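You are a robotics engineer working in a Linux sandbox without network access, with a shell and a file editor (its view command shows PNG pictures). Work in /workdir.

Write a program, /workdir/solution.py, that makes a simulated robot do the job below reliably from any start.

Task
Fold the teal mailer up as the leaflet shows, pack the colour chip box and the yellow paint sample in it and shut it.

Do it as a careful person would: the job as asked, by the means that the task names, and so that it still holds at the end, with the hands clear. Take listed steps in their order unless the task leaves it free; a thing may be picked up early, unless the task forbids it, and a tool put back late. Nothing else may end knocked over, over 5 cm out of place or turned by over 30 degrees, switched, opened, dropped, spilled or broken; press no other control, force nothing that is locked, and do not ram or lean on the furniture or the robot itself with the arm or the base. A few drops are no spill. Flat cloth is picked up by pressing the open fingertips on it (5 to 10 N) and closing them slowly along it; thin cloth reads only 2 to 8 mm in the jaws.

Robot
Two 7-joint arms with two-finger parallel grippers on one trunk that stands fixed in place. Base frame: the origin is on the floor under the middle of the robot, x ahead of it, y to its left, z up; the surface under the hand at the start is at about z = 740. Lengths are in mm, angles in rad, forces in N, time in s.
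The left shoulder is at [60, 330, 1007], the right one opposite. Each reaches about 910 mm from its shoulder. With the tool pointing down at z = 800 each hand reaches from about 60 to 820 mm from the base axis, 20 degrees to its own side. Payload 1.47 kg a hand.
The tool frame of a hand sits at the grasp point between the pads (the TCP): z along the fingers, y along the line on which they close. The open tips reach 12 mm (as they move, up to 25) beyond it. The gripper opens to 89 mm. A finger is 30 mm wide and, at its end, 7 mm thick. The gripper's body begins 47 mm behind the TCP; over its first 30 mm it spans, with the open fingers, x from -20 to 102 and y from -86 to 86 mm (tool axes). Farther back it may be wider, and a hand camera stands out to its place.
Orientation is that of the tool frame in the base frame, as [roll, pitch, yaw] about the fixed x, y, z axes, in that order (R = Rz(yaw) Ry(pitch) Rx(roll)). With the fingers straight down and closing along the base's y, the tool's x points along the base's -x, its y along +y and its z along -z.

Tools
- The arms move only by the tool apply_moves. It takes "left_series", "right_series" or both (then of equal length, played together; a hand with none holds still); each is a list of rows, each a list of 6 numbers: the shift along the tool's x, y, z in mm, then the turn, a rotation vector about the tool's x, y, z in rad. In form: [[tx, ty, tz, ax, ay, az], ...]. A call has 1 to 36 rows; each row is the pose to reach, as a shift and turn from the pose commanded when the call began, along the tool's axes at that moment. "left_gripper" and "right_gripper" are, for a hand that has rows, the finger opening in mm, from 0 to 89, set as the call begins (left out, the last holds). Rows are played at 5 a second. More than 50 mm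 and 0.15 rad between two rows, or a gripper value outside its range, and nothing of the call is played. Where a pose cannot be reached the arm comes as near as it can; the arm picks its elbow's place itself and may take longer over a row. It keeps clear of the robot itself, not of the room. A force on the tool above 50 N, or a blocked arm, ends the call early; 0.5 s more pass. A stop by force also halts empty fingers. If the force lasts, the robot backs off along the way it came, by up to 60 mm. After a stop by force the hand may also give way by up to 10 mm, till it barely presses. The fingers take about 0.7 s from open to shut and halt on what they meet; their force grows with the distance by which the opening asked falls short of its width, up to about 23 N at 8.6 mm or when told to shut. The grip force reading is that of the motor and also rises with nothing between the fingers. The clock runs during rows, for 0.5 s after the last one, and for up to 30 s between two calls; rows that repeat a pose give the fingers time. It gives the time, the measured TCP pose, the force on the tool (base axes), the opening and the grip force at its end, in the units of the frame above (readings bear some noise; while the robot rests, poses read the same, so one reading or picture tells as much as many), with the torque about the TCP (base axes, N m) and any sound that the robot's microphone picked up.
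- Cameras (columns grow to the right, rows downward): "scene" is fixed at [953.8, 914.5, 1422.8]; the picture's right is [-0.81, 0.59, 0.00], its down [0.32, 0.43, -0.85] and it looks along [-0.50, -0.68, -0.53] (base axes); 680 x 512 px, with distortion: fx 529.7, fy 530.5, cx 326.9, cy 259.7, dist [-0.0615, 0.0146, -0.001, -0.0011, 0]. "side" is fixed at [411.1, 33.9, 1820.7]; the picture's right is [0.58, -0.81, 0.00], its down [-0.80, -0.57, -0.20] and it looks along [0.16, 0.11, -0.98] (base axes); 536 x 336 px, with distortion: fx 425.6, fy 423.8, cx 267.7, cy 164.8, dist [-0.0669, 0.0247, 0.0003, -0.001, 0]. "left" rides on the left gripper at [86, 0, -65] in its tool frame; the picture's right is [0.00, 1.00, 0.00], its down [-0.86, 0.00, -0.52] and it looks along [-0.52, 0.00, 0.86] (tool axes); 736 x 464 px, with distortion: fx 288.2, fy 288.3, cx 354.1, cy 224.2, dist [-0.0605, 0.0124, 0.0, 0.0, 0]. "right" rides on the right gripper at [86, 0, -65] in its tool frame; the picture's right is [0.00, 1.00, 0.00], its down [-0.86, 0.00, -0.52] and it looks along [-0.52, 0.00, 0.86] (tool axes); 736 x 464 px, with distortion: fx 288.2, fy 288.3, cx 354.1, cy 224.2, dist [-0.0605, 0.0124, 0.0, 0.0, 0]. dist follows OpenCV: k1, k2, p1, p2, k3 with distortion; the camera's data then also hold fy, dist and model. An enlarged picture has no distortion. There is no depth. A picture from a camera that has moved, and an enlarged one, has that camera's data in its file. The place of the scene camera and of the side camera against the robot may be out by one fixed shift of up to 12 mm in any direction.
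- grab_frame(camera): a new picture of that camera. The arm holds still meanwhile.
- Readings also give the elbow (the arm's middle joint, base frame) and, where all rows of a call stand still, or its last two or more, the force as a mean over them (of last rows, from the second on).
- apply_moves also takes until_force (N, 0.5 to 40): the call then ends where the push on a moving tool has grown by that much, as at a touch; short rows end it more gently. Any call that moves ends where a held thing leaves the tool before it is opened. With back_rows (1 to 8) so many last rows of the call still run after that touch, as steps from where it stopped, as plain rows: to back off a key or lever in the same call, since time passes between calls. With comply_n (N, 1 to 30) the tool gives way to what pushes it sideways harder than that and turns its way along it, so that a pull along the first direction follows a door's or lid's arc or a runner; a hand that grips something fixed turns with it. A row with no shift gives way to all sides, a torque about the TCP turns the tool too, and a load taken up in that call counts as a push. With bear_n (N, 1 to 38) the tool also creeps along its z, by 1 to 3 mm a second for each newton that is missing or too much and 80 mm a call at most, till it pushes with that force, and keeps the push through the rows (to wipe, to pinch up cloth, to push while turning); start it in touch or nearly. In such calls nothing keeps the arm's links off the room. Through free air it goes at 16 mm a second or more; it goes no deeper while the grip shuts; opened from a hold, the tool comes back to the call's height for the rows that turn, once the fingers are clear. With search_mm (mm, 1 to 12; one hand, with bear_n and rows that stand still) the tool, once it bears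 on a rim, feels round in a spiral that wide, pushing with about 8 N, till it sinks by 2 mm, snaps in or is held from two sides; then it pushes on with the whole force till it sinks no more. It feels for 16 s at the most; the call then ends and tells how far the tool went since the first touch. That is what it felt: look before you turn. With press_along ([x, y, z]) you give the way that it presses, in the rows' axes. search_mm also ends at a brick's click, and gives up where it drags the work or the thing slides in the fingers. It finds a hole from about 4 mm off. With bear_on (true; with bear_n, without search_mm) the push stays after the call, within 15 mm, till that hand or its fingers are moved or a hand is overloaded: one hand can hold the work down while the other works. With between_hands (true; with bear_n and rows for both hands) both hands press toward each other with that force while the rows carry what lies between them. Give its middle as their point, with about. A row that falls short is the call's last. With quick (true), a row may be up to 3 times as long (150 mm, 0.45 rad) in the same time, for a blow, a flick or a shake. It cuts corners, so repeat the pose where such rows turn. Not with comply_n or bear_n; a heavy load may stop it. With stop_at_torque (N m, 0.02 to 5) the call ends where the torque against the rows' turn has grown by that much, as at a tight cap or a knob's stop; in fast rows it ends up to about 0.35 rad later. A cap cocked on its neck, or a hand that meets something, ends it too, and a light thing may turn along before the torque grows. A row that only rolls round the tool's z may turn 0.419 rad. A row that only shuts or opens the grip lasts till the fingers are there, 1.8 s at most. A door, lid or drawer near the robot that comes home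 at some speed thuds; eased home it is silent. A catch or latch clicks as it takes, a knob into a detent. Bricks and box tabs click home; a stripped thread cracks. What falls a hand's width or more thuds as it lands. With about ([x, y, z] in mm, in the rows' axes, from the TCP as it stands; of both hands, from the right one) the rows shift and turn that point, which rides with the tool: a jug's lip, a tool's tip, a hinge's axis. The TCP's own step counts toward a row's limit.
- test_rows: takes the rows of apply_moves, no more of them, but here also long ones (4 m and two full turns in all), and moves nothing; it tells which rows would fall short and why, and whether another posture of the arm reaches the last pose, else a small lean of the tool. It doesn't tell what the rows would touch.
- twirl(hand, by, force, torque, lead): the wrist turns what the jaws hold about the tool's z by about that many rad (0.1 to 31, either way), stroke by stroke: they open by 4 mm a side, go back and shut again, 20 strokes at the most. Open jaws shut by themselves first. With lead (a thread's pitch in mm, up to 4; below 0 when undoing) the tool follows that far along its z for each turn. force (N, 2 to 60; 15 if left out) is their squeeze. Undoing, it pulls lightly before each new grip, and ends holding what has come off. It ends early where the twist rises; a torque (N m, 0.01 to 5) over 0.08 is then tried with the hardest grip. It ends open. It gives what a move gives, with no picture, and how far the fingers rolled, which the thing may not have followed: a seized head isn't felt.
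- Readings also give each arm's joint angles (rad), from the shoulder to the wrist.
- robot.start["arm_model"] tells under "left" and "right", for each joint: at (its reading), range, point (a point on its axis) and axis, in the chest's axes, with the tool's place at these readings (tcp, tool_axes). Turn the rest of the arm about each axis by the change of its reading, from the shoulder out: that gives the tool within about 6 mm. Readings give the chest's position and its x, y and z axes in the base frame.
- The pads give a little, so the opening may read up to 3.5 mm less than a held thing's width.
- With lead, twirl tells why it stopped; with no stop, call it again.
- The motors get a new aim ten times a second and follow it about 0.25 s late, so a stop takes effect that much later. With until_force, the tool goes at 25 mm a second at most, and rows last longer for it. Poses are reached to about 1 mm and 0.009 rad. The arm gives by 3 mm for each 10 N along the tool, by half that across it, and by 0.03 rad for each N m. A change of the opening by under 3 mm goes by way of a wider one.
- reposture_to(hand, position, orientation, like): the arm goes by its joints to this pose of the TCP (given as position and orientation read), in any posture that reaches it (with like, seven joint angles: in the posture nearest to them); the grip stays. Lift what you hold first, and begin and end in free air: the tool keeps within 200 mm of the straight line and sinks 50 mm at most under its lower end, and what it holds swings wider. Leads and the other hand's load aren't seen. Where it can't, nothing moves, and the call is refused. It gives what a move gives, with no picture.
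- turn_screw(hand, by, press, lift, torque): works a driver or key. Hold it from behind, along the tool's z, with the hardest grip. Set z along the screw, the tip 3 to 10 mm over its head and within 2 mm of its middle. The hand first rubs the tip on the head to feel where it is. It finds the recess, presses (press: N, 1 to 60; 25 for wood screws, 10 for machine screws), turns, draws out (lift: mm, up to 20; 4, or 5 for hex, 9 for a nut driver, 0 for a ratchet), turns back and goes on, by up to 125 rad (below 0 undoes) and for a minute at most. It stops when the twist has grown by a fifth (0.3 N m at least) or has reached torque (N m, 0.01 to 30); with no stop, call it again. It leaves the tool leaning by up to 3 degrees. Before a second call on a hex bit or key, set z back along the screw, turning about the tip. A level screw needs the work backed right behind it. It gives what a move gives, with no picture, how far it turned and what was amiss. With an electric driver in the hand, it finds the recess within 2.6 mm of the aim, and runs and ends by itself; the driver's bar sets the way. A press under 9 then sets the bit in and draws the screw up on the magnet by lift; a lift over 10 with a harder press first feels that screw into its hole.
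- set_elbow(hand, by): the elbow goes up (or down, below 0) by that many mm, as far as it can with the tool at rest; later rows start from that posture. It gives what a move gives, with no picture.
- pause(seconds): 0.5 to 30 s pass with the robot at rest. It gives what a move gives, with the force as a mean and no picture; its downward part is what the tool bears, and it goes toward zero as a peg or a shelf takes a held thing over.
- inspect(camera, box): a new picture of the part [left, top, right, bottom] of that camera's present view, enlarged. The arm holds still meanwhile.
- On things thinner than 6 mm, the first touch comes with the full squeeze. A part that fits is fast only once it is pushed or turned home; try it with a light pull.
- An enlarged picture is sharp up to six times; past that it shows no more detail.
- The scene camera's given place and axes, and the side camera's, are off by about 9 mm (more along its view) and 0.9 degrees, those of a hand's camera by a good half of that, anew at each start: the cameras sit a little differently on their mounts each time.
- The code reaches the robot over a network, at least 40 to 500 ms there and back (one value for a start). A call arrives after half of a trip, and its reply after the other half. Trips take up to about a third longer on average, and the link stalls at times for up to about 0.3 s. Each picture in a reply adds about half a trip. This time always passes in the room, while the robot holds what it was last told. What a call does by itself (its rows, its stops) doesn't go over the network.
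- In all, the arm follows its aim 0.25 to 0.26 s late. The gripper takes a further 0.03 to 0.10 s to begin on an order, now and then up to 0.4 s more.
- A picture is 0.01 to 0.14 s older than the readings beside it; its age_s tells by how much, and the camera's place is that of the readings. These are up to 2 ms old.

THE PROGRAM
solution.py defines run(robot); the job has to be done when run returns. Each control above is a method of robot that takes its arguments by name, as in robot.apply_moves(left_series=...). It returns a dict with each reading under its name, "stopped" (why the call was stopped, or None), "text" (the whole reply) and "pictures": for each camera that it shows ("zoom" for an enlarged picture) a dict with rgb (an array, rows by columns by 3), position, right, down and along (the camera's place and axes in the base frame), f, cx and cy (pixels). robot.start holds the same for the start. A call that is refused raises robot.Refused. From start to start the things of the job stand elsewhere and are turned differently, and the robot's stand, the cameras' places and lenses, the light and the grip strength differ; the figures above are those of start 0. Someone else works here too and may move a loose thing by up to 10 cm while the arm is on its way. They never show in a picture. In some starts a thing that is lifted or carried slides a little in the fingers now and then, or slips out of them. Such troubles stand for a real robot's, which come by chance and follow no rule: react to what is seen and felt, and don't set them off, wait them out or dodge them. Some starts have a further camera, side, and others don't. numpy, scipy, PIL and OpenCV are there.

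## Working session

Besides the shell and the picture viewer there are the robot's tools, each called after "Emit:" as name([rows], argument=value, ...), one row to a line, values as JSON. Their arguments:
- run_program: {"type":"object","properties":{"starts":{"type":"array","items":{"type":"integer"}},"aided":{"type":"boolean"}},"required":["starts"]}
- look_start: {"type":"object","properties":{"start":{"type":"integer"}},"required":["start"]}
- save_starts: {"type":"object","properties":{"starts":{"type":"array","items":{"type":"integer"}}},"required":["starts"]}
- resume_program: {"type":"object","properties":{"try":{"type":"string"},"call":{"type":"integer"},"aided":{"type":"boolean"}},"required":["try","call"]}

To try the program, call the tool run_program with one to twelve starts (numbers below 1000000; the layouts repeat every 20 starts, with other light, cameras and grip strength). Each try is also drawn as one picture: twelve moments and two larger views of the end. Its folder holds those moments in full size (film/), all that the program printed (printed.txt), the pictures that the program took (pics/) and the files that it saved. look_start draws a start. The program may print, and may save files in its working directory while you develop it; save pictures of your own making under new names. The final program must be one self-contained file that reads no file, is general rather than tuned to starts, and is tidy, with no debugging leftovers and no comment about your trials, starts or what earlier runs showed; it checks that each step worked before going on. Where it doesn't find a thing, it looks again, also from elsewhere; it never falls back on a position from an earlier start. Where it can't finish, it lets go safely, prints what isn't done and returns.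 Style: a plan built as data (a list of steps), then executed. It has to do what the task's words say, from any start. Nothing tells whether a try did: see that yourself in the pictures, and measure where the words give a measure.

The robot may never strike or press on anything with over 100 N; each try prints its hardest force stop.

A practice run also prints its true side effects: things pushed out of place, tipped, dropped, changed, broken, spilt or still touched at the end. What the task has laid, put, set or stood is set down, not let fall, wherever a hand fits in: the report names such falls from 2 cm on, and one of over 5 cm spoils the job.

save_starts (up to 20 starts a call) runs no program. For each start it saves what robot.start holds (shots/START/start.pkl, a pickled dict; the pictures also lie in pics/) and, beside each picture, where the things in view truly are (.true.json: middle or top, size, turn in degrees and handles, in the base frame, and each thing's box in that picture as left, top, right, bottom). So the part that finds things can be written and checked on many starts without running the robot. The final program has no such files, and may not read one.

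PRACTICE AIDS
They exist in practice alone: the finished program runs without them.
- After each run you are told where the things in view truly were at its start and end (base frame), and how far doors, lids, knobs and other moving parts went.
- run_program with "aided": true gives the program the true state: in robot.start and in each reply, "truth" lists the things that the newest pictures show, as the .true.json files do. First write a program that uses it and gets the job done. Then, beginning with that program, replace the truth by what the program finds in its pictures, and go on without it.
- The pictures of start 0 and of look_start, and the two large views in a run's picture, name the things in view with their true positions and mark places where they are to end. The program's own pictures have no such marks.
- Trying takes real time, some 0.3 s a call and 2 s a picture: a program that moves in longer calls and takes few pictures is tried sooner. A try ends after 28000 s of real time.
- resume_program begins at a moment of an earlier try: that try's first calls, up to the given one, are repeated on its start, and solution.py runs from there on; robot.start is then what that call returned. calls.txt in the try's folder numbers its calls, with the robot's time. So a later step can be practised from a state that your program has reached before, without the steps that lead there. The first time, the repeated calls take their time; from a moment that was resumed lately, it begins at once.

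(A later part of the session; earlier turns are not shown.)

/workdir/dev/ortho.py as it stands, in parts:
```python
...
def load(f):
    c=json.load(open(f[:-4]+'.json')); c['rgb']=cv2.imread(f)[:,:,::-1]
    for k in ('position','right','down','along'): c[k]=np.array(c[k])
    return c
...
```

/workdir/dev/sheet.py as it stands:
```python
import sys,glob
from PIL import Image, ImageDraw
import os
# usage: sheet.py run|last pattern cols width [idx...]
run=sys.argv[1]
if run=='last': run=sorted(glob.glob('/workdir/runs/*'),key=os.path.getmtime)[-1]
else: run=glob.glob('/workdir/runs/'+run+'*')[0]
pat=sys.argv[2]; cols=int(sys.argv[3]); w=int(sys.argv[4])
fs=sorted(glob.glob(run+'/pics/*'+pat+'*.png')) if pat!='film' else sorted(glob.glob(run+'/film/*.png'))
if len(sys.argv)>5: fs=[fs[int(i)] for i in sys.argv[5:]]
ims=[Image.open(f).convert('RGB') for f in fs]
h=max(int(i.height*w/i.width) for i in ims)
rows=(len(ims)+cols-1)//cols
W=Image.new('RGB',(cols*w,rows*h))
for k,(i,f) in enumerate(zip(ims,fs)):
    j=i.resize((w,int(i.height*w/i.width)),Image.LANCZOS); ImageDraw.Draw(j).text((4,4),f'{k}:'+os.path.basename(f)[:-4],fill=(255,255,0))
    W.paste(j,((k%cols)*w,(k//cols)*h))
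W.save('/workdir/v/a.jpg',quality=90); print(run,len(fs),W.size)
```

Emit:
resume_program(try="022_start9", call=29, aided=true)

```text
start 9: the program ran to its end; ended at 89 s after 5 calls; force stops 0; side effects: none; picture: runs/023_start9/film.png
truly, at the start (base frame, mm): teal mailer middle [504.0, 56.0, 741.0], turned -100.0 degrees; colour chip box middle [534.0, -185.0, 748.0], turned -107.0 degrees; teal mailer inside top [508.0, 55.0, 743.0], turned -100.0 degrees; yellow paint sample middle [611.0, 310.0, 750.0], turned 91.0 degrees; teal mailer left inner wall middle [536.0, 231.0, 741.0], turned to -0.0 degrees (shut 90.0, open 0.0); teal mailer left wall top middle [531.0, 199.0, 741.0], turned to -0.0 degrees (shut 90.0, open 0.0); teal mailer left front ear middle [445.0, 171.0, 741.0], turned to -0.0 degrees (shut 90.0, open 0.0); teal mailer right inner wall middle [472.0, -119.0, 741.0], turned to -0.0 degrees (shut 90.0, open 0.0); teal mailer left outer wall middle [525.0, 167.0, 741.0], turned to -0.0 degrees (shut 90.0, open 0.0); teal mailer right wall top middle [478.0, -87.0, 741.0], turned to -0.0 degrees (shut 90.0, open 0.0); teal mailer right outer wall middle [484.0, -55.0, 741.0], turned to -0.0 degrees (shut 90.0, open 0.0); teal mailer right front ear middle [407.0, -30.0, 741.0], turned to -0.0 degrees (shut 90.0, open 0.0); teal mailer right back ear middle [564.0, -59.0, 741.0], turned to 0.0 degrees (shut 90.0, open 0.0); teal mailer left back ear middle [601.0, 142.0, 741.0], turned to 0.0 degrees (shut 90.0, open 0.0); teal mailer front wall middle [425.0, 71.0, 741.0], turned to 0.0 degrees (shut 90.0, open 0.0); teal mailer right lid wing middle [645.0, -65.0, 741.0], turned to 0.0 degrees (shut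 90.0, open 0.0)
truly, at the end (base frame, mm): teal mailer middle [537.0, 2.0, 742.0], turned 90.0 degrees; colour chip box middle [661.0, -401.0, 748.0], turned 180.0 degrees; teal mailer inside top [533.0, 2.0, 743.0], turned 90.0 degrees; yellow paint sample middle [611.0, 310.0, 750.0], turned 91.0 degrees; teal mailer left inner wall middle [538.0, -176.0, 742.0], turned to 0.0 degrees (shut 90.0, open 0.0); teal mailer left back ear middle [458.0, -101.0, 742.0], turned to 0.1 degrees (shut 90.0, open 0.0); teal mailer left lid wing middle [377.0, -92.0, 742.0], turned to 0.1 degrees (shut 90.0, open 0.0); teal mailer left wall top middle [538.0, -144.0, 742.0], turned to 0.1 degrees (shut 90.0, open 0.0); teal mailer right inner wall middle [536.0, 180.0, 742.0], turned to -0.0 degrees (shut 90.0, open 0.0); teal mailer left outer wall middle [538.0, -111.0, 742.0], turned to 0.0 degrees (shut 90.0, open 0.0); teal mailer right wall top middle [536.0, 148.0, 742.0], turned to 0.0 degrees (shut 90.0, open 0.0); teal mailer right back ear middle [457.0, 104.0, 742.0], turned to 0.2 degrees (shut 90.0, open 0.0); teal mailer left front ear middle [596.0, -100.0, 769.0], turned to -1.0 degrees (shut 90.0, open 0.0); teal mailer right lid wing middle [376.0, 94.0, 742.0], turned to 0.1 degrees (shut 90.0, open 0.0); teal mailer right outer wall middle [537.0, 115.0, 742.0], turned to 0.2 degrees (shut 90.0, open 0.0); teal mailer right front ear middle [595.0, 105.0, 769.0], turned to -1.0 degrees (shut 90.0, open 0.0)
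truly, parts that move: teal mailer left inner wall turns from 90 (shut) to 0 (open) degrees: -0 at the start, -0 to -0 on the way, 0 at the end; teal mailer left wall top turns from 90 (shut) to 0 (open) degrees: -0 at the start, -0 to 0.1 on the way, 0.1 at the end; teal mailer left front ear turns from 90 (shut) to 0 (open) degrees: -0 at the start, -9.3 to -0 on the way, -1 at the end; teal mailer right inner wall turns from 90 (shut) to 0 (open) degrees: -0 at the start, -0 to -0 on the way, -0 at the end; teal mailer left outer wall turns from 90 (shut) to 0 (open) degrees: -0 at the start, -0 to 0.1 on the way, 0 at the end; teal mailer right wall top turns from 90 (shut) to 0 (open) degrees: -0 at the start, -0 to -0 on the way, 0 at the end; teal mailer right outer wall turns from 90 (shut) to 0 (open) degrees: -0 at the start, -0 to 0.2 on the way, 0.2 at the end; teal mailer right front ear turns from 90 (shut) to 0 (open) degrees: -0 at the start, -9.3 to -0 on the way, -1 at the end
start [595.1, 28.8, 866.2] [1.004, 0.89, -0.724, 1.19, 0.597, 1.34, 1.859] [224.4, -135.9, 1161.4]
home [430.1, -339.1, 958.3] [1.028, -0.567, -0.922, 2.37, -0.48, 1.183, 0.389] [29.5, -466.2, 1269.5]
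0 [408.7, -289.1, 951.1] [1.035, -0.649, -0.805, 2.498, -0.531, 1.119, 0.356] [17.7, -477.6, 1260.4]
  NOTE: the right forearm leant on something, up to 78 N
  NOTE: hardest press of base, trunk or arm so far: 78 N
  NOTE: stops so far: 1
  STOP: stopped in row 2 (right hand): the arm was blocked (forearm on something outside); the com
2 [404.8, -282.0, 947.4] [0.988, -0.632, -0.747, 2.531, -0.513, 1.08, 0.316] [12.2, -466.7, 1265.5]
```

```bash
cd /workdir; python3 - <<'EOF'
import pickle,numpy as np
for s in range(20):
    d=pickle.load(open(f'shots/{s}/start.pkl','rb')); print(s,np.round(d['pictures']['scene']['position']),np.round(d['pictures']['side']['position']) if 'side' in d['pictures'] else None,d['right_position'],d['left_position'],d['chest position'])
EOF
ls runs/023_start9/pics; python3 dev/sheet.py 023 '' 2 700 -2 -1
```

```text
0 [ 954.  914. 1423.] [ 411.   34. 1821.] [451.4, -102.2, 988.7] [307.9, 644.3, 1039.1] [0.0, 0.0, 1007.0]
1 [  -6.  678. 1946.] [ 428.   66. 1837.] [497.7, -242.0, 996.3] [352.3, 603.9, 1079.9] [0.2, 0.2, 1006.9]
2 [ 492.  719. 1566.] [ 347. -159. 1777.] [440.1, -143.4, 1036.6] [459.8, 272.0, 997.3] [-0.1, 0.0, 1006.7]
3 [ 953.  415. 1656.] [ 408. -116. 1828.] [454.0, -90.3, 1014.9] [387.6, 252.8, 1083.6] [0.1, 0.1, 1006.9]
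4 [ 568.  875. 1537.] [ 201.  132. 1831.] [436.1, -154.5, 1037.5] [349.3, 606.6, 1046.4] [0.0, 0.0, 1006.7]
5 [ 176.  550. 1399.] [ 654. -166. 1773.] [569.4, -344.2, 1015.6] [447.8, 117.7, 1008.6] [-0.0, 0.0, 1007.0]
6 [ 110. -536. 1684.] [ 118.  -12. 2160.] [327.3, -628.4, 1029.9] [449.8, 107.9, 1033.8] [-0.0, 0.1, 1007.2]
7 [ 926. 1020. 1552.] [  69.  -18. 2110.] [438.6, -147.6, 991.9] [577.9, 320.6, 985.4] [0.2, -0.1, 1007.0]
8 [   0.  656. 1384.] [ 318. -136. 1711.] [452.7, -95.9, 976.5] [479.9, 363.4, 1030.3] [-0.1, -0.0, 1007.2]
9 [ 820. -350. 1550.] [ 338.   86. 1696.] [442.8, -134.2, 1040.9] [468.3, 247.6, 1029.3] [-0.2, -0.1, 1007.1]
10 [ 729. -282. 1582.] [ 112.  267. 2029.] [521.6, -9.6, 1015.6] [407.4, 324.0, 1047.5] [0.1, -0.0, 1007.0]
11 [1110. -443. 1634.] [ 332. -292. 1830.] [252.3, -552.5, 1015.4] [492.7, 114.4, 980.9] [-0.2, -0.2, 1007.1]
12 [1032. -404. 1630.] [ 392.  -82. 1813.] [464.2, -282.0, 1014.1] [446.1, 123.4, 992.9] [-0.1, 0.1, 1007.1]
13 [ 184.  615. 1366.] [ 223.  -55. 1672.] [438.6, -147.3, 994.8] [468.5, 224.3, 992.2] [0.0, -0.2, 1007.1]
14 [ 817.  313. 1595.] [ 443. -268. 1750.] [501.6, -303.0, 983.3] [448.5, 114.2, 1018.7] [-0.1, 0.1, 1007.0]
15 [  47.  936. 1647.] [ 319.   56. 1705.] [378.4, -101.3, 1072.5] [406.3, 221.5, 1030.2] [-0.0, 0.0, 1007.1]
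16 [1147. -215. 1465.] [ 476.  -41. 1674.] [532.1, -197.7, 987.8] [575.6, 262.9, 996.6] [-0.1, 0.1, 1007.2]
17 [ 281.  644. 1679.] [ 190.  307. 2156.] [422.6, -188.9, 1082.9] [475.5, 636.2, 993.3] [0.1, -0.2, 1007.0]
18 [ 246.  633. 1374.] [ 449. -104. 1734.] [430.5, -169.8, 1038.9] [469.6, 227.8, 1004.5] [-0.3, 0.1, 1007.0]
19 [ 270.  655. 1551.] [ 380. -348. 1823.] [305.9, -490.6, 1005.5] [404.1, 225.6, 1082.9] [0.1, -0.2, 1007.0]
041_zoom.json
041_zoom.png
046_scene.json
046_scene.png
047_side.json
047_side.png
/workdir/runs/023_start9 2 (1400, 527)
```

View /workdir/v/a.jpg

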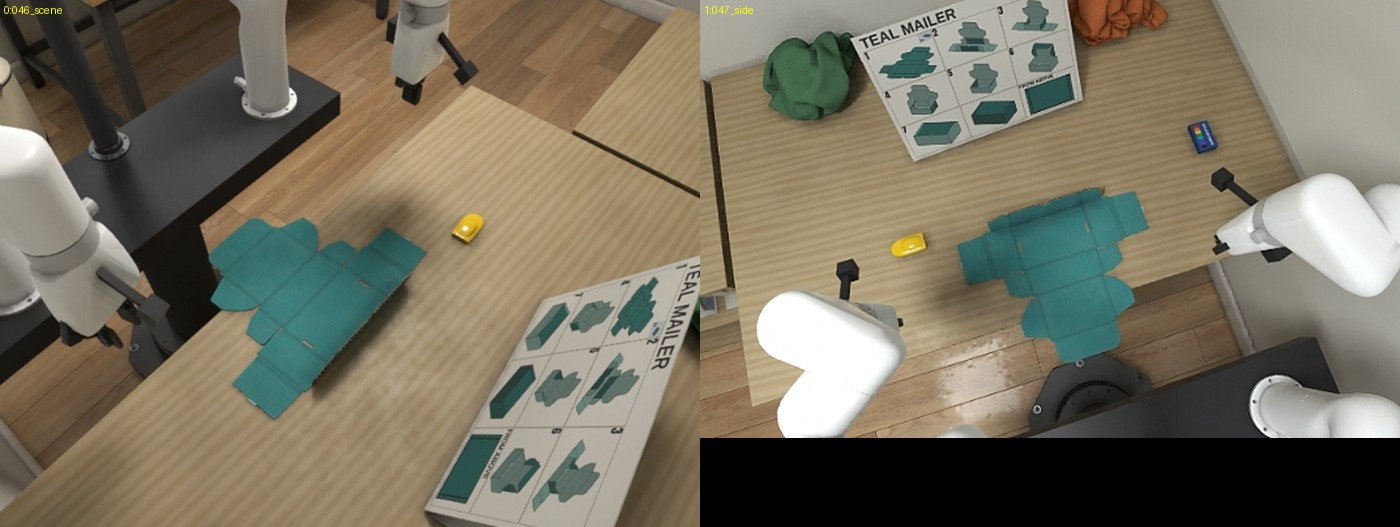

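```bash
cd /workdir && ls && ls dev && cat dev/lib0.py
```

```text
dev
pics
runs
shots
solution.py
start0
v
geo.py
lib0.py
mk.sh
ortho.py
p.sh
sheet.py
st.py
import numpy as np, pickle, time
from scipy.spatial.transform import Rotation as Ro
np.set_printoptions(precision=1, suppress=True, linewidth=160)
def A(*v): return np.array(v,float)
def unit(v): v=np.asarray(v,float); return v/np.linalg.norm(v)
def rot(axis,deg): return Ro.from_rotvec(unit(axis)*np.radians(deg)).as_matrix()
def pose(R,p):
    T=np.eye(4); T[:3,:3]=R; T[:3,3]=p; return T
def inv(T): return pose(T[:3,:3].T,-T[:3,:3].T@T[:3,3])
def app(T,p): return np.asarray(p,float)@T[:3,:3].T+T[:3,3]
def tipz(w):
    # distance of the finger ends beyond the TCP at opening w
    L=np.hypot(35.465,42.039); y=w/2+26.0-35.0
    return 59.098+np.sqrt(L*L-y*y)+60.9-150.0
def frame(z,x):
    z=unit(z); x=np.asarray(x,float); x=unit(x-z*(x@z)); return np.c_[x,np.cross(z,x),z]
def blend(a,b,s,pt=(0,0,0)):
    rv=Ro.from_matrix(a[:3,:3].T@b[:3,:3]).as_rotvec(); R=a[:3,:3]@Ro.from_rotvec(rv*s).as_matrix()
    p=app(a,pt)*(1-s)+app(b,pt)*s
    return pose(R,p-R@np.asarray(pt,float))
def dist(a,b):
    return np.linalg.norm(a[:3,3]-b[:3,3]), np.linalg.norm(Ro.from_matrix(a[:3,:3].T@b[:3,:3]).as_rotvec())
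class Bot:
    def __init__(s,robot):
        s.robot=robot; s.r=robot.start; s.n=0; s.T={}; s.cmd={}; s.truth={}; s.M=np.eye(4); s.cam=robot.start.get('pictures',{}).get('scene')
        if 'left_position' not in s.r:
            s.r=robot.pause(seconds=0.5)
        s.take(s.r)
        for h in ('left','right'): s.cmd[h]=s.T[h].copy()
    def take(s,r):
        if 'left_position' in r:
            s.r=r
            for h in ('left','right'):
                s.T[h]=pose(Ro.from_euler('xyz',r[h+'_orientation']).as_matrix(),r[h+'_position'])
        if r.get('truth'):
            tr=r['truth']; tr=tr['things'] if isinstance(tr,dict) else tr
            s.truth={t['name']:t for t in tr}
        return r
    def F(s,h): return np.array(s.r.get(h+'_mean force',s.r[h+'_force']),float)
    def sync(s,h):
        T=s.T[h].copy(); s.cmd[h]=T
    def rows(s,h,Ts):
        I=inv(s.cmd[h]); out=[]
        for T in Ts:
            D=I@T; out.append([float(x) for x in np.r_[D[:3,3],Ro.from_matrix(D[:3,:3]).as_rotvec()]])
        return out
    def go(s,left=None,right=None,step=45,turn=0.14,lg=None,rg=None,hold=0,**kw):
        way={h:([w] if isinstance(w,np.ndarray) else list(w)) for h,w in (('left',left),('right',right)) if w is not None}
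        for h,g in (('left',lg),('right',rg)):
            if g is not None and h not in way: way[h]=[s.cmd[h]]
        K=max(len(w) for w in way.values())
        for h in way: way[h]=[s.cmd[h]]+way[h]+[way[h][-1]]*(K-len(way[h]))
        ser={h:[] for h in way}
        for k in range(K):
            n=1
            for h in way:
                d,a=dist(way[h][k],way[h][k+1]); n=max(n,int(np.ceil(d/step-1e-6)),int(np.ceil(a/turn-1e-6)))
            for h in way: ser[h]+=[blend(way[h][k],way[h][k+1],(i+1)/n) for i in range(n)]
        for h in way: ser[h]+=[ser[h][-1]]*hold
        N=len(next(iter(ser.values())))
        for i in range(0,N,36):
            args=dict(kw)
            for h in ser: args[h+'_series']=s.rows(h,ser[h][i:i+36])
            if i==0:
                if lg is not None: args['left_gripper']=float(lg)
                if rg is not None: args['right_gripper']=float(rg)
            r=s.take(s.robot.apply_moves(**args))
            for ln in r['text'].split('\n'):
                if not ln.startswith(('left_','right_','chest','time_s','stopped','truth')) and 'allow a turn' not in ln:
                    print('  NOTE:',ln[:200])
                    if 'out of reach' in ln: raise SystemExit
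            if r['stopped']:
                'changed by as much' in r['stopped'] or print('  STOP:',r['stopped'][:90])
                for h in ser: s.sync(h)
                return r
            for h in ser: s.cmd[h]=ser[h][min(i+35,N-1)].copy()
        return r
    def settle(s,h,n=1):
        want=s.cmd[h].copy()
        for i in range(n):
            s.sync(h); s.go(**{h:want})
    def show(s,tag=''):
        I=inv(s.M); o=f"[{tag}] t={s.r['time_s']}"
        for h in ('left','right'):
            w=s.r[h+'_gripper_width']; tip=app(s.T[h],(0,0,tipz(max(w,0))))
            e=s.T[h][:3,3]-s.cmd[h][:3,3]
            o+=f" | {h[0].upper()} tip{app(I,tip)} e{I[:3,:3]@e} F{I[:3,:3]@s.F(h)} w{w}"
        print(o)
        for k in s.r:
            if k in ('sound','sounds') or 'sound' in k or 'heard' in k: print('   SOUND',s.r[k])
    def angles(s):
        o=''
        for k,t in s.truth.items():
            if 'now' in t and abs(t['now'])>2: o+=f" {k[12:]}={t['now']:.0f};"
        m=s.truth.get('teal mailer')
        if m: o+=f" BASE {app(inv(s.M),m['centre'])} yaw {m['yaw']} tilt {m['tilt']}"
        print('    ',o)
    def setM(s):
        m=s.truth['teal mailer']; s.M=pose(rot((0,0,1),m['yaw']),A(*m['centre'][:2],740.0))
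    def snap(s,cam='scene',at=(0,0,30),rad=170,quiet=False):
        c=s.cams[cam] if hasattr(s,'cams') else s.cam
        d=app(s.M,at)-c['position']; z=d@c['along']
        u=c['cx']+c['f']*(d@c['right'])/z; v=c['cy']+c['f']*(d@c['down'])/z; k=c['f']*rad/z
        H,W=c['rgb'].shape[:2]
        box=[int(max(0,u-k)),int(max(0,v-k*.75)),int(min(W,u+k)),int(min(H,v+k*.75))]
        r=s.take(s.robot.inspect(camera=cam,box=box))
        if not quiet: s.angles()
        return r
    def P(s,p,z=(0,0,-1),x=(0,-1,0),w=0,off=(0,0,0)):
        # tool pose with the point (finger ends + off) at p of the mailer frame
        R=frame(z,x); q=A(0,0,tipz(w))+np.asarray(off,float)
        return s.M@pose(R,np.asarray(p,float)-R@q)
def cs(a): return np.cos(np.radians(a)),np.sin(np.radians(a))
def brief(b,h,tag,part=None,at=(0,0,20)):
    I=inv(b.M); w=b.r[h+'_gripper_width']; tip=app(b.T[h],(0,0,tipz(max(w,0))))
    o=f"{tag} {app(I,tip)} F{np.round(I[:3,:3]@b.F(h),2).tolist()}"
    if part:
        b.snap(at=at,quiet=True)
        for p in part.split(','):
            t=b.truth.get('teal mailer '+p); o+=f" {p}={t['now'] if t else '?'}"
    print(o)
SH={'left':A(60,330,1007),'right':A(60,-330,1007)}
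def tilt_of(z):
    ax=np.cross((0,0,-1),z); n=np.linalg.norm(ax)
    return np.zeros(3) if n<1e-9 else ax/n*np.arctan2(n,-z[2])
def spin_of(h,T):
    x=Ro.from_rotvec(-tilt_of(T[:3,2])).apply(T[:3,0]); d=app(T,(0,0,-250))-SH[h]; a0=np.arctan2(d[1],d[0])
    return a0+(np.arctan2(x[1],x[0])-a0+np.pi)%(2*np.pi)-np.pi
def swing(h,a,b):
    ta,tb=tilt_of(a[:3,2]),tilt_of(b[:3,2]); sa,sb=spin_of(h,a),spin_of(h,b)
    n=int(max(1,np.ceil((abs(sb-sa)+np.linalg.norm(tb-ta))/0.14),np.ceil(np.linalg.norm(a[:3,3]-b[:3,3])/45)))
    out=[]
    for u in np.arange(1,n+1)/n:
        s=sa+(sb-sa)*u; out.append(pose(Ro.from_rotvec(ta+(tb-ta)*u).as_matrix()@frame((0,0,-1),(np.cos(s),np.sin(s),0)),a[:3,3]*(1-u)+b[:3,3]*u))
    return out
def up(T,d):
    T=T.copy(); T[2,3]+=d; return T
def travel(b,h,T,z=900,g=None):
    a=b.cmd[h]; a2=up(a,max(0,z-a[2,3])); T2=up(T,max(0,z-T[2,3]))
    return b.go(**{h:[a2]+swing(h,a2,T2)+[T],h[0]+'g':g},turn=0.149,step=49)
def touch(b,h,T,n=2.0):
    r=b.go(**{h:T},step=2,until_force=n); b.sync(h); return r
def bear(b,h,n=12,along=(0,0,-1),rows=4):
    T=b.cmd[h]; r=b.go(**{h:[T]*rows},bear_n=n,bear_on=True,press_along=[float(v) for v in T[:3,:3].T@unit(along)]); b.sync(h); return r
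def where(b,h,off=(0,0,0)):
    return app(inv(b.M)@b.T[h],A(0,0,tipz(max(0,b.r[h+'_gripper_width'])))+off)
def hold(b,h,T,n=18,k=0.45):
    touch(b,h,up(T,-6)); d=T[:3,3]-SH[h]; d[2]=0
    bear(b,h,n,-k*unit(d)+A(0,0,-1),rows=6)
def fineM(b,z=740.0):
    m=b.truth['teal mailer']; ys=[m['yaw']]
    for k,o in (('front wall',180),('back wall',0),('right outer wall',-90),('left outer wall',90)):
        t=b.truth.get('teal mailer '+k)
        if t: ys.append(m['yaw']+(np.degrees(np.arctan2(t['axis'][1],t['axis'][0]))-o-m['yaw']+180)%360-180)
    b.M=pose(rot((0,0,1),np.mean(ys)),A(*m['centre'][:2],z))
def carry(b,h,name,to,yaw):
    t=b.truth[name]; w=t['size'][1]+25
    def G(p,yw,z): c,s=cs(yw); return pose(frame((0,0,-1),(c,s,0)),A(p[0],p[1],740+z+24.5))
    d=A(*t['centre'])-SH[h]; y0=t['yaw'] if np.dot(cs(t['yaw']),d[:2])>0 else t['yaw']+180
    travel(b,h,G(t['centre'],y0,4),g=w); b.go(**{h[0]+'g':0},hold=4)
    travel(b,h,G(to,yaw,4.5),z=830); b.go(**{h[0]+'g':w},hold=3); b.go(**{h:up(b.cmd[h],120)})
def home(b,h,g=None,z=960):
    s=1 if h=='left' else -1
    travel(b,h,pose(frame((0,0,-1),(1,0,0)),(430,s*340,z)),z=z,g=g)
def drag(b,h,to,yaw,x,at=(0,20),w=80,n=12):
    M0=b.M.copy(); D=lambda z: b.P((*at,z),x=x,w=w)
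    travel(b,h,D(12),g=w,z=960); hold(b,h,D(3),n); b.show('drag from')
    G=inv(M0)@b.T[h]; M1=pose(rot((0,0,1),yaw),A(*to,740)); d,a=dist(M0,M1); N=int(max(d/12,a/0.06))+1
    Ts=[blend(M0,M1,(i+1)/N,(0,40,0))@G for i in range(N)]
    b.go(**{h:Ts},hold=2,bear_n=n); b.M=M1; b.show('drag to'); b.sync(h)
    b.go(**{h:up(b.cmd[h],40)},step=10)
import json,os
def resume(robot,run='020_start9'):
    b=Bot(robot); b.cam=pickle.load(open('/workdir/shots/%s/start.pkl'%run.split('start')[1],'rb'))['pictures']['scene']; return b
```

```bash
cd /workdir && cat dev/st.py && cat dev/geo.py && cat dev/mk.sh dev/p.sh dev/sheet.py
```

```text
OTHER={'left':'right','right':'left'}
def G(h,w): return {h[0]+'g':w}
def state(b,tag,at=(0,0,30),rad=200):
    b.snap(at=at,rad=rad,quiet=True); print(tag,end=''); b.angles()
def force(b,h): return np.round(b.M[:3,:3].T@b.F(h),1)
def scoop(b,h,sx,lean):
    X=28; o=OTHER[h]; w=45
    L=lambda z: b.P((X,32,z),z=(-lean[0],-lean[1],-1),x=(-lean[0],-lean[1],1),off=(-15,0,0))
    def S(y,z,w=w,t=6):
        c,s=cs(t); return b.P((X,y,z),z=(0,s,-c),x=(sx,0,0),w=w,off=(0,sx*w/2,0))
    def arc(a,r,w=w,dz=0):
        c,s=cs(a); return S(-51.5-r*c,z0+r*s+dz,w)
    travel(b,h,S(-114,40),g=w,z=960)
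    travel(b,o,L(15),g=0); hold(b,o,L(3),25)
    b.go(**{h:S(-114,8)}); touch(b,h,S(-114,-4)); z0=where(b,h,(0,sx*w/2,0))[2]-0.7
    b.go(**{h:[S(-109,z0),arc(0,50),arc(0,50)]+[arc(a,50) for a in range(3,67,3)]}); print('up',force(b,h),force(b,o))
    b.go(**{h:[arc(a,51) for a in (58,50,42,36)]+[arc(32,58),arc(32,66),S(-112,25),S(-112,10)]}); state(b,'scooped')
    b.go(**{h:[arc(a,56,dz=-14) for a in (25,33,41,49,57)]}); w=20
    b.go(**{h:[arc(57,56,w,-14)]*2+[arc(a,56,w,dz) for a,dz in ((66,-16),(75,-19),(84,-22),(90,-25))]},**G(h,w)); print('raised',force(b,h))
    b.go(**{h:wall(b,90,sx,X)},hold=4,**G(h,0)); b.show('pinch')
    b.go(**{o:up(b.cmd[o],25)}); home(b,o)
    return X
def wall(b,a,sx,X,r=31):
    c,s=cs(a); return b.P((X,-51.5-r*c,1.5+r*s),z=(0,c,-s),x=(sx,0,0))
def slide(b,h,to,turn):
    g=inv(b.M)@b.cmd[h]; piv=A(0,40,0); p0=app(b.M,piv); yaw0=np.degrees(np.arctan2(b.M[1,0],b.M[0,0]))
    def at(p,yaw): R=rot((0,0,1),yaw); return pose(R,A(p[0],p[1],740)-R@piv)
    mid=(460,0); Ms=[at(mid,yaw0)]+[at(mid,yaw0+turn*u) for u in np.linspace(0,1,int(abs(turn)/6)+2)[1:]]+[pose(rot((0,0,1),90),A(*to,740))]
    b.go(**{h:[M@g for M in Ms]},step=20); b.M=Ms[-1]
def overfold_front(b,h,sx,X,top=144):
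    b.go(**{h:[wall(b,a,sx,X) for a in np.linspace(90,top,12)]},hold=1); print(force(b,h)); state(b,'over')
    b.go(**{h:[wall(b,a,sx,X) for a in np.linspace(top,85,9)]},hold=1); b.go(**G(h,30),hold=2); b.go(**{h:up(b.cmd[h],70)}); state(b,'front')
def back_wall(b):
    X=35; w=60
    L=lambda z: b.P((122,-20,z),z=(-1.2,0,-1),x=(-1,0,1),off=(-15,0,0),w=50)
    def S(y,z,t):
        c,s=cs(t); return b.P((X,y,z),z=(0,-s,-c),x=(1,0,0),w=w,off=(0,-w/2,0))
    def arc(a,d,t):
        c,s=cs(a); return S(51.5+d*c+1.5*s,1.5+d*s-1.5*c,t)
    travel(b,'right',S(282,60,30),g=w,z=900)
    travel(b,'left',L(15),g=50); hold(b,'left',L(3),22); b.show('hold')
    b.go(right=[S(282,-20,30),S(248,-20,30)],step=15); state(b,'under',(0,150,0))
    b.go(right=[arc(a,196-min(a,60)/6,30-a/12) for a in range(0,91,6)]); print(force(b,'right'),force(b,'left')); state(b,'90',(0,50,100))
    for a in (120,140,150):
        b.go(right=[arc(k,186,22) for k in range(a-10,a+1,5)],step=20); print(force(b,'right'),force(b,'left')); state(b,a,(0,0,80))
    b.go(right=[arc(k,186,22) for k in range(150,69,-8)]); b.go(right=up(b.cmd['right'],70)); b.go(left=up(b.cmd['left'],25)); state(b,'back',(0,0,80))
import numpy as np, cv2, pickle, sys
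sys.path.insert(0,'/workdir/dev')
from lib0 import *
def obox(c,h,R=np.eye(3)): return (np.asarray(R,float),np.asarray(c,float),np.asarray(h,float))
def link(a,b,hx,r):
    a=np.asarray(a,float); b=np.asarray(b,float); z=unit(b-a); R=frame(z,(1,0,0) if abs(z[0])<.9 and abs(z[1])>1e-6 else (0,1,0))
    return obox((a+b)/2,(hx,r,np.linalg.norm(b-a)/2+r*.5),R)
def hand(w):
    t=tipz(w); B={}
    for s,n in ((1,'+'),(-1,'-')):
        B['pad'+n]=obox((0,s*(w/2+2),t-19),(15,2,19))
        B['plate'+n]=obox((0,s*(w/2+4),t-20.3),(15,3,18.8))
        B['rib'+n]=obox((0,s*(w/2+9.5),t-26.5),(8.5,3.5,18.5))
        j=A(0,s*(w/2+26),t-61); piv=A(0,s*(w/2+11),t-46)
        B['fj'+n]=link(piv,j,9,6)
        B['ink'+n]=link(piv,(0,s*20,-76),13,6)
        d=j[1:]*[s,1]-[35,-90.9]; a=np.arctan2(d[1],d[0])-np.arctan2(42.039,35.465)
        e=np.array([35,-90.9])+np.array([[np.cos(a),-np.sin(a)],[np.sin(a),np.cos(a)]])@[45.5,25]
        E=A(0,s*e[0],e[1])
        B['ok1'+n]=link(j,E,6,6); B['ok2'+n]=link(E,(0,s*35,-90.9),6,6)
    B['body1']=obox((3.5,0,-62),(26,50,18)); B['body2']=obox((1.5,0,-97),(31,50,18)); B['body3']=obox((0,0,-132),(36,47,18))
    B['black']=obox((-44,0,-97.5),(12,17,20))
    B['cam']=obox((90,0,-81),(13,13,13),rot((0,1,0),-31))
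    B['rod']=link((35,0,-120),(82,0,-91),5,5)
    for k in (0,30,60): B[f'wrist{k}']=obox((0,0,-215),(41,11,65),rot((0,0,1),k)); B[f'wristb{k}']=obox((0,0,-215),(11,41,65),rot((0,0,1),k))
    B['conn']=obox((0,-45,-160),(10,8,10))
    return B
def hand_at(T,w): return {k:(T[:3,:3]@R,app(T,c),h) for k,(R,c,h) in hand(w).items()}
def box_pts(bx,d=5):
    R,c,h=bx; g=[np.linspace(-v,v,max(2,int(2*v/d)+1)) for v in h]
    P=np.stack(np.meshgrid(*g,indexing='ij'),-1).reshape(-1,3); P=P[(np.abs(np.abs(P)-h)<1e-6).any(1)]
    return P@R.T+c
def sdf(bx,P):
    R,c,h=bx; q=np.abs((P-c)@R)-h
def near(H,P):
    d={k:sdf(b,P).min() for k,b in H.items()}; k=min(d,key=d.get); return d[k],k
def hand_hand(H1,H2):
    best=(1e9,)
    for k,b in H1.items():
        if min(np.linalg.norm(b[1]-o[1])-np.linalg.norm(b[2])-np.linalg.norm(o[2]) for o in H2.values())>best[0]: continue
        d,k2=near(H2,box_pts(b,10))
        if d<best[0]: best=(d,k,k2)
    return best
arc=[(71.7+49.8*np.sin(a)/np.sin(1.25),112+41*(1-np.cos(a))/(1-np.cos(1.25))) for a in np.linspace(0,1.25,7)]
cor=[(47+20*np.cos(a),241.5+20*np.sin(a)) for a in np.linspace(0,np.pi/2,5)]
mir=lambda p:[(-x,y) for x,y in p]
PAN={'base':(None,None,None,[(-83,-51.5),(83,-51.5),(83,51.5),(-83,51.5)]),
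 'front wall':('base',(0,-51.5),(-1,0),[(-79.7,-51.5),(79.7,-51.5),(79.7,-109.3),(-79.7,-109.3)]),
 'back wall':('base',(0,51.5),(1,0),[(-79.7,51.5),(79.7,51.5),(79.7,110),(-79.7,110)]),
 'lid':('back wall',(0,110),(1,0),[(-71.7,110),(71.7,110),(71.7,209),(-71.7,209)]),
 'tuck flap':('lid',(0,209),(1,0),[(67,209)]+cor+mir(cor[::-1])+[(-67,209)])}
for s,n in ((1,'right '),(-1,'left ')):
    m=lambda p:[(s*x,y) for x,y in p]
    ear=[(79.7,54.5),(123,54.5),(126,57.5),(126,92),(104,107),(79.7,107)]
    PAN[n+'back ear']=('back wall',(s*79.7,0),(0,-s),m(ear))
    PAN[n+'front ear']=('front wall',(s*79.7,0),(0,-s),m([(x,-y) for x,y in ear]))
    PAN[n+'outer wall']=('base',(s*83,0),(0,-s),m([(83,-52.5),(141.5,-52.5),(141.5,52.5),(83,52.5)]))
    PAN[n+'wall top']=(n+'outer wall',(s*141.5,0),(0,-s),m([(141.5,-48),(148.5,-48),(148.5,48),(141.5,48)]))
    PAN[n+'inner wall']=(n+'wall top',(s*148.5,0),(0,-s),m([(148.5,-48),(204,-45),(204,-8.5),(207.5,-8.5),(207.5,8.5),(204,8.5),(204,45),(148.5,48)]))
    PAN[n+'lid wing']=('lid',(s*71.7,0),(0,-s),m(arc+[(121.5,185),(71.7,202)]))
def _pts(poly,d=3):
    p=np.array(poly,float); out=[]
    for a,b in zip(p,np.roll(p,-1,0)):
        out.append(np.linspace(a,b,max(2,int(np.linalg.norm(b-a)/1.5))))
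    g=np.stack(np.meshgrid(np.arange(p[:,0].min(),p[:,0].max(),d),np.arange(p[:,1].min(),p[:,1].max(),d)),-1).reshape(-1,2)
    out.append(np.array([q for q in g if cv2.pointPolygonTest(p.astype(np.float32),tuple(map(float,q)),False)>0]).reshape(-1,2))
    q=np.vstack(out); return np.c_[q,np.full(len(q),1.5)]
PTS={k:_pts(v[3]) for k,v in PAN.items()}
def panels(ang):
    T={}
    for k,(par,piv,ax,poly) in PAN.items():
        if par is None: T[k]=np.eye(4); continue
        a=ang.get(k,ang.get(k.replace('left ','').replace('right ',''),0))
        R=rot((*ax,0),a); p=A(*piv,1.5); T[k]=T[par]@pose(R,p-R@p)
    return T
def clear(T,w,ang,lim=8):
    H=hand_at(T,w); o={}
    for k,Tp in panels(ang).items():
        d,part=near(H,app(Tp,PTS[k])); d-=1.5
        if d<lim: o[k]=f'{d:.1f}:{part}'
    z=min((c[2]-np.abs(R[2])@h,k) for k,(R,c,h) in H.items() if k[:3] not in('pad','pla','rib'))
    if z[0]<lim: o['table']=f'{z[0]:.1f}:{z[1]}'
    return o
def draw(hands,ang,views=((0,0),(90,0),(0,90)),size=420,scale=0.9,centre=(0,30,100)):
    faces=[]
    for k,T in panels(ang).items():
        faces.append((app(T,np.c_[np.array(PAN[k][3]),np.full(len(PAN[k][3]),1.5)]),(150,160,40)))
    for i,(T,w) in enumerate(hands):
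        for k,(R,c,h) in hand_at(T,w).items():
            for ax in range(3):
                for s in (-1,1):
                    u,v=[a for a in range(3) if a!=ax]; q=np.zeros((4,3)); q[:,ax]=s*h[ax]; q[:,u]=h[u]*np.array([1,1,-1,-1]); q[:,v]=h[v]*np.array([1,-1,-1,1])
                    faces.append((q@R.T+c,((200,200,255),(255,210,200))[i] if k[:4] in('body','wris') else (90,90,90)))
    ims=[]
    for az,el in views:
        r=rot((0,0,1),az)@A(1,0,0); f=rot((0,0,1),az)@rot((1,0,0),-el)@A(0,1,0); u=np.cross(r,f)
        im=np.full((size,size,3),255,np.uint8)
        for q,col in sorted(faces,key=lambda a:-(a[0]@f).mean()):
            d=q-centre; p=np.c_[size/2+scale*d@r,size/2-scale*d@u]; p=np.round(p*8).astype(np.int32)
            cv2.fillPoly(im,[p],col,cv2.LINE_AA,3); cv2.polylines(im,[p],True,(0,0,0),1,cv2.LINE_AA,3)
        ims.append(im)
    return np.hstack(ims)
_m=pickle.load(open('/workdir/shots/0/start.pkl','rb'))['arm_model']
class Arm:
    def __init__(s,h):
        m=_m[h]; s.at=np.array(m['at']); s.pt=np.array(m['point'])+[0,0,1007]; s.ax=np.array([unit(a) for a in m['axis']]); s.lim=np.array(m['range'])
        s.T0=pose(np.array(m['tool_axes']).T,np.array(m['tcp'])+[0,0,1007]); s.h=h
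    def fk(s,q):
        G=np.eye(4); P=[];X=[]
        for i in range(7):
            P.append(app(G,s.pt[i])); X.append(G[:3,:3]@s.ax[i])
            R=Ro.from_rotvec(s.ax[i]*(q[i]-s.at[i])).as_matrix(); G=G@pose(R,s.pt[i]-R@s.pt[i])
        return G@s.T0,np.array(P),np.array(X)
    def ik(s,T,q,n=40):
        q=np.array(q,float)
        for i in range(n):
            G,P,X=s.fk(q); e=np.r_[(T[:3,3]-G[:3,3])/300,Ro.from_matrix(T[:3,:3]@G[:3,:3].T).as_rotvec()]
            if np.linalg.norm(e)<5e-4: break
            J=np.vstack([np.cross(X,G[:3,3]-P).T/300,X.T]); fr=np.ones(7)
            for k in range(2):
                Jf=J*fr; dq=Jf.T@np.linalg.solve(Jf@Jf.T+1e-4*np.eye(6),e); bad=((q+dq<s.lim[:,0])|(q+dq>s.lim[:,1]))
                if not bad.any(): break
                fr[bad]=0
            dq*=min(1,0.3/np.abs(dq).max()); q=np.clip(q+dq,s.lim[:,0],s.lim[:,1])
        return q,np.linalg.norm(e)
    def path(s,Ts,q):
        G=s.fk(q)[0]; worst=0
        for T in Ts:
            d,a=dist(G,T); n=max(1,int(d/40+1),int(a/.14+1))
            for i in range(n): q,e=s.ik(blend(G,T,(i+1)/n),q); worst=max(worst,e)
            G=T
        return q,worst
def P(p,z=(0,0,-1),x=(0,-1,0),w=0,off=(0,0,0)):
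    R=frame(z,x); return pose(R,np.asarray(p,float)-R@(A(0,0,tipz(w))+np.asarray(off,float)))
#!/bin/bash
cat /workdir/dev/lib0.py /workdir/dev/st.py > /workdir/solution.py; cat >> /workdir/solution.py
#!/bin/bash
d=$(ls -dt /workdir/runs/* | head -1); echo $d; grep -v -E '^(left_|right_|chest|time_s)' $d/printed.txt | cut -c1-260
import sys,glob
from PIL import Image, ImageDraw
import os
# usage: sheet.py run|last pattern cols width [idx...]
run=sys.argv[1]
if run=='last': run=sorted(glob.glob('/workdir/runs/*'),key=os.path.getmtime)[-1]
else: run=glob.glob('/workdir/runs/'+run+'*')[0]
pat=sys.argv[2]; cols=int(sys.argv[3]); w=int(sys.argv[4])
fs=sorted(glob.glob(run+'/pics/*'+pat+'*.png')) if pat!='film' else sorted(glob.glob(run+'/film/*.png'))
if len(sys.argv)>5: fs=[fs[int(i)] for i in sys.argv[5:]]
ims=[Image.open(f).convert('RGB') for f in fs]
h=max(int(i.height*w/i.width) for i in ims)
rows=(len(ims)+cols-1)//cols
W=Image.new('RGB',(cols*w,rows*h))
for k,(i,f) in enumerate(zip(ims,fs)):
    j=i.resize((w,int(i.height*w/i.width)),Image.LANCZOS); ImageDraw.Draw(j).text((4,4),f'{k}:'+os.path.basename(f)[:-4],fill=(255,255,0))
    W.paste(j,((k%cols)*w,(k//cols)*h))
W.save('/workdir/v/a.jpg',quality=90); print(run,len(fs),W.size)
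```

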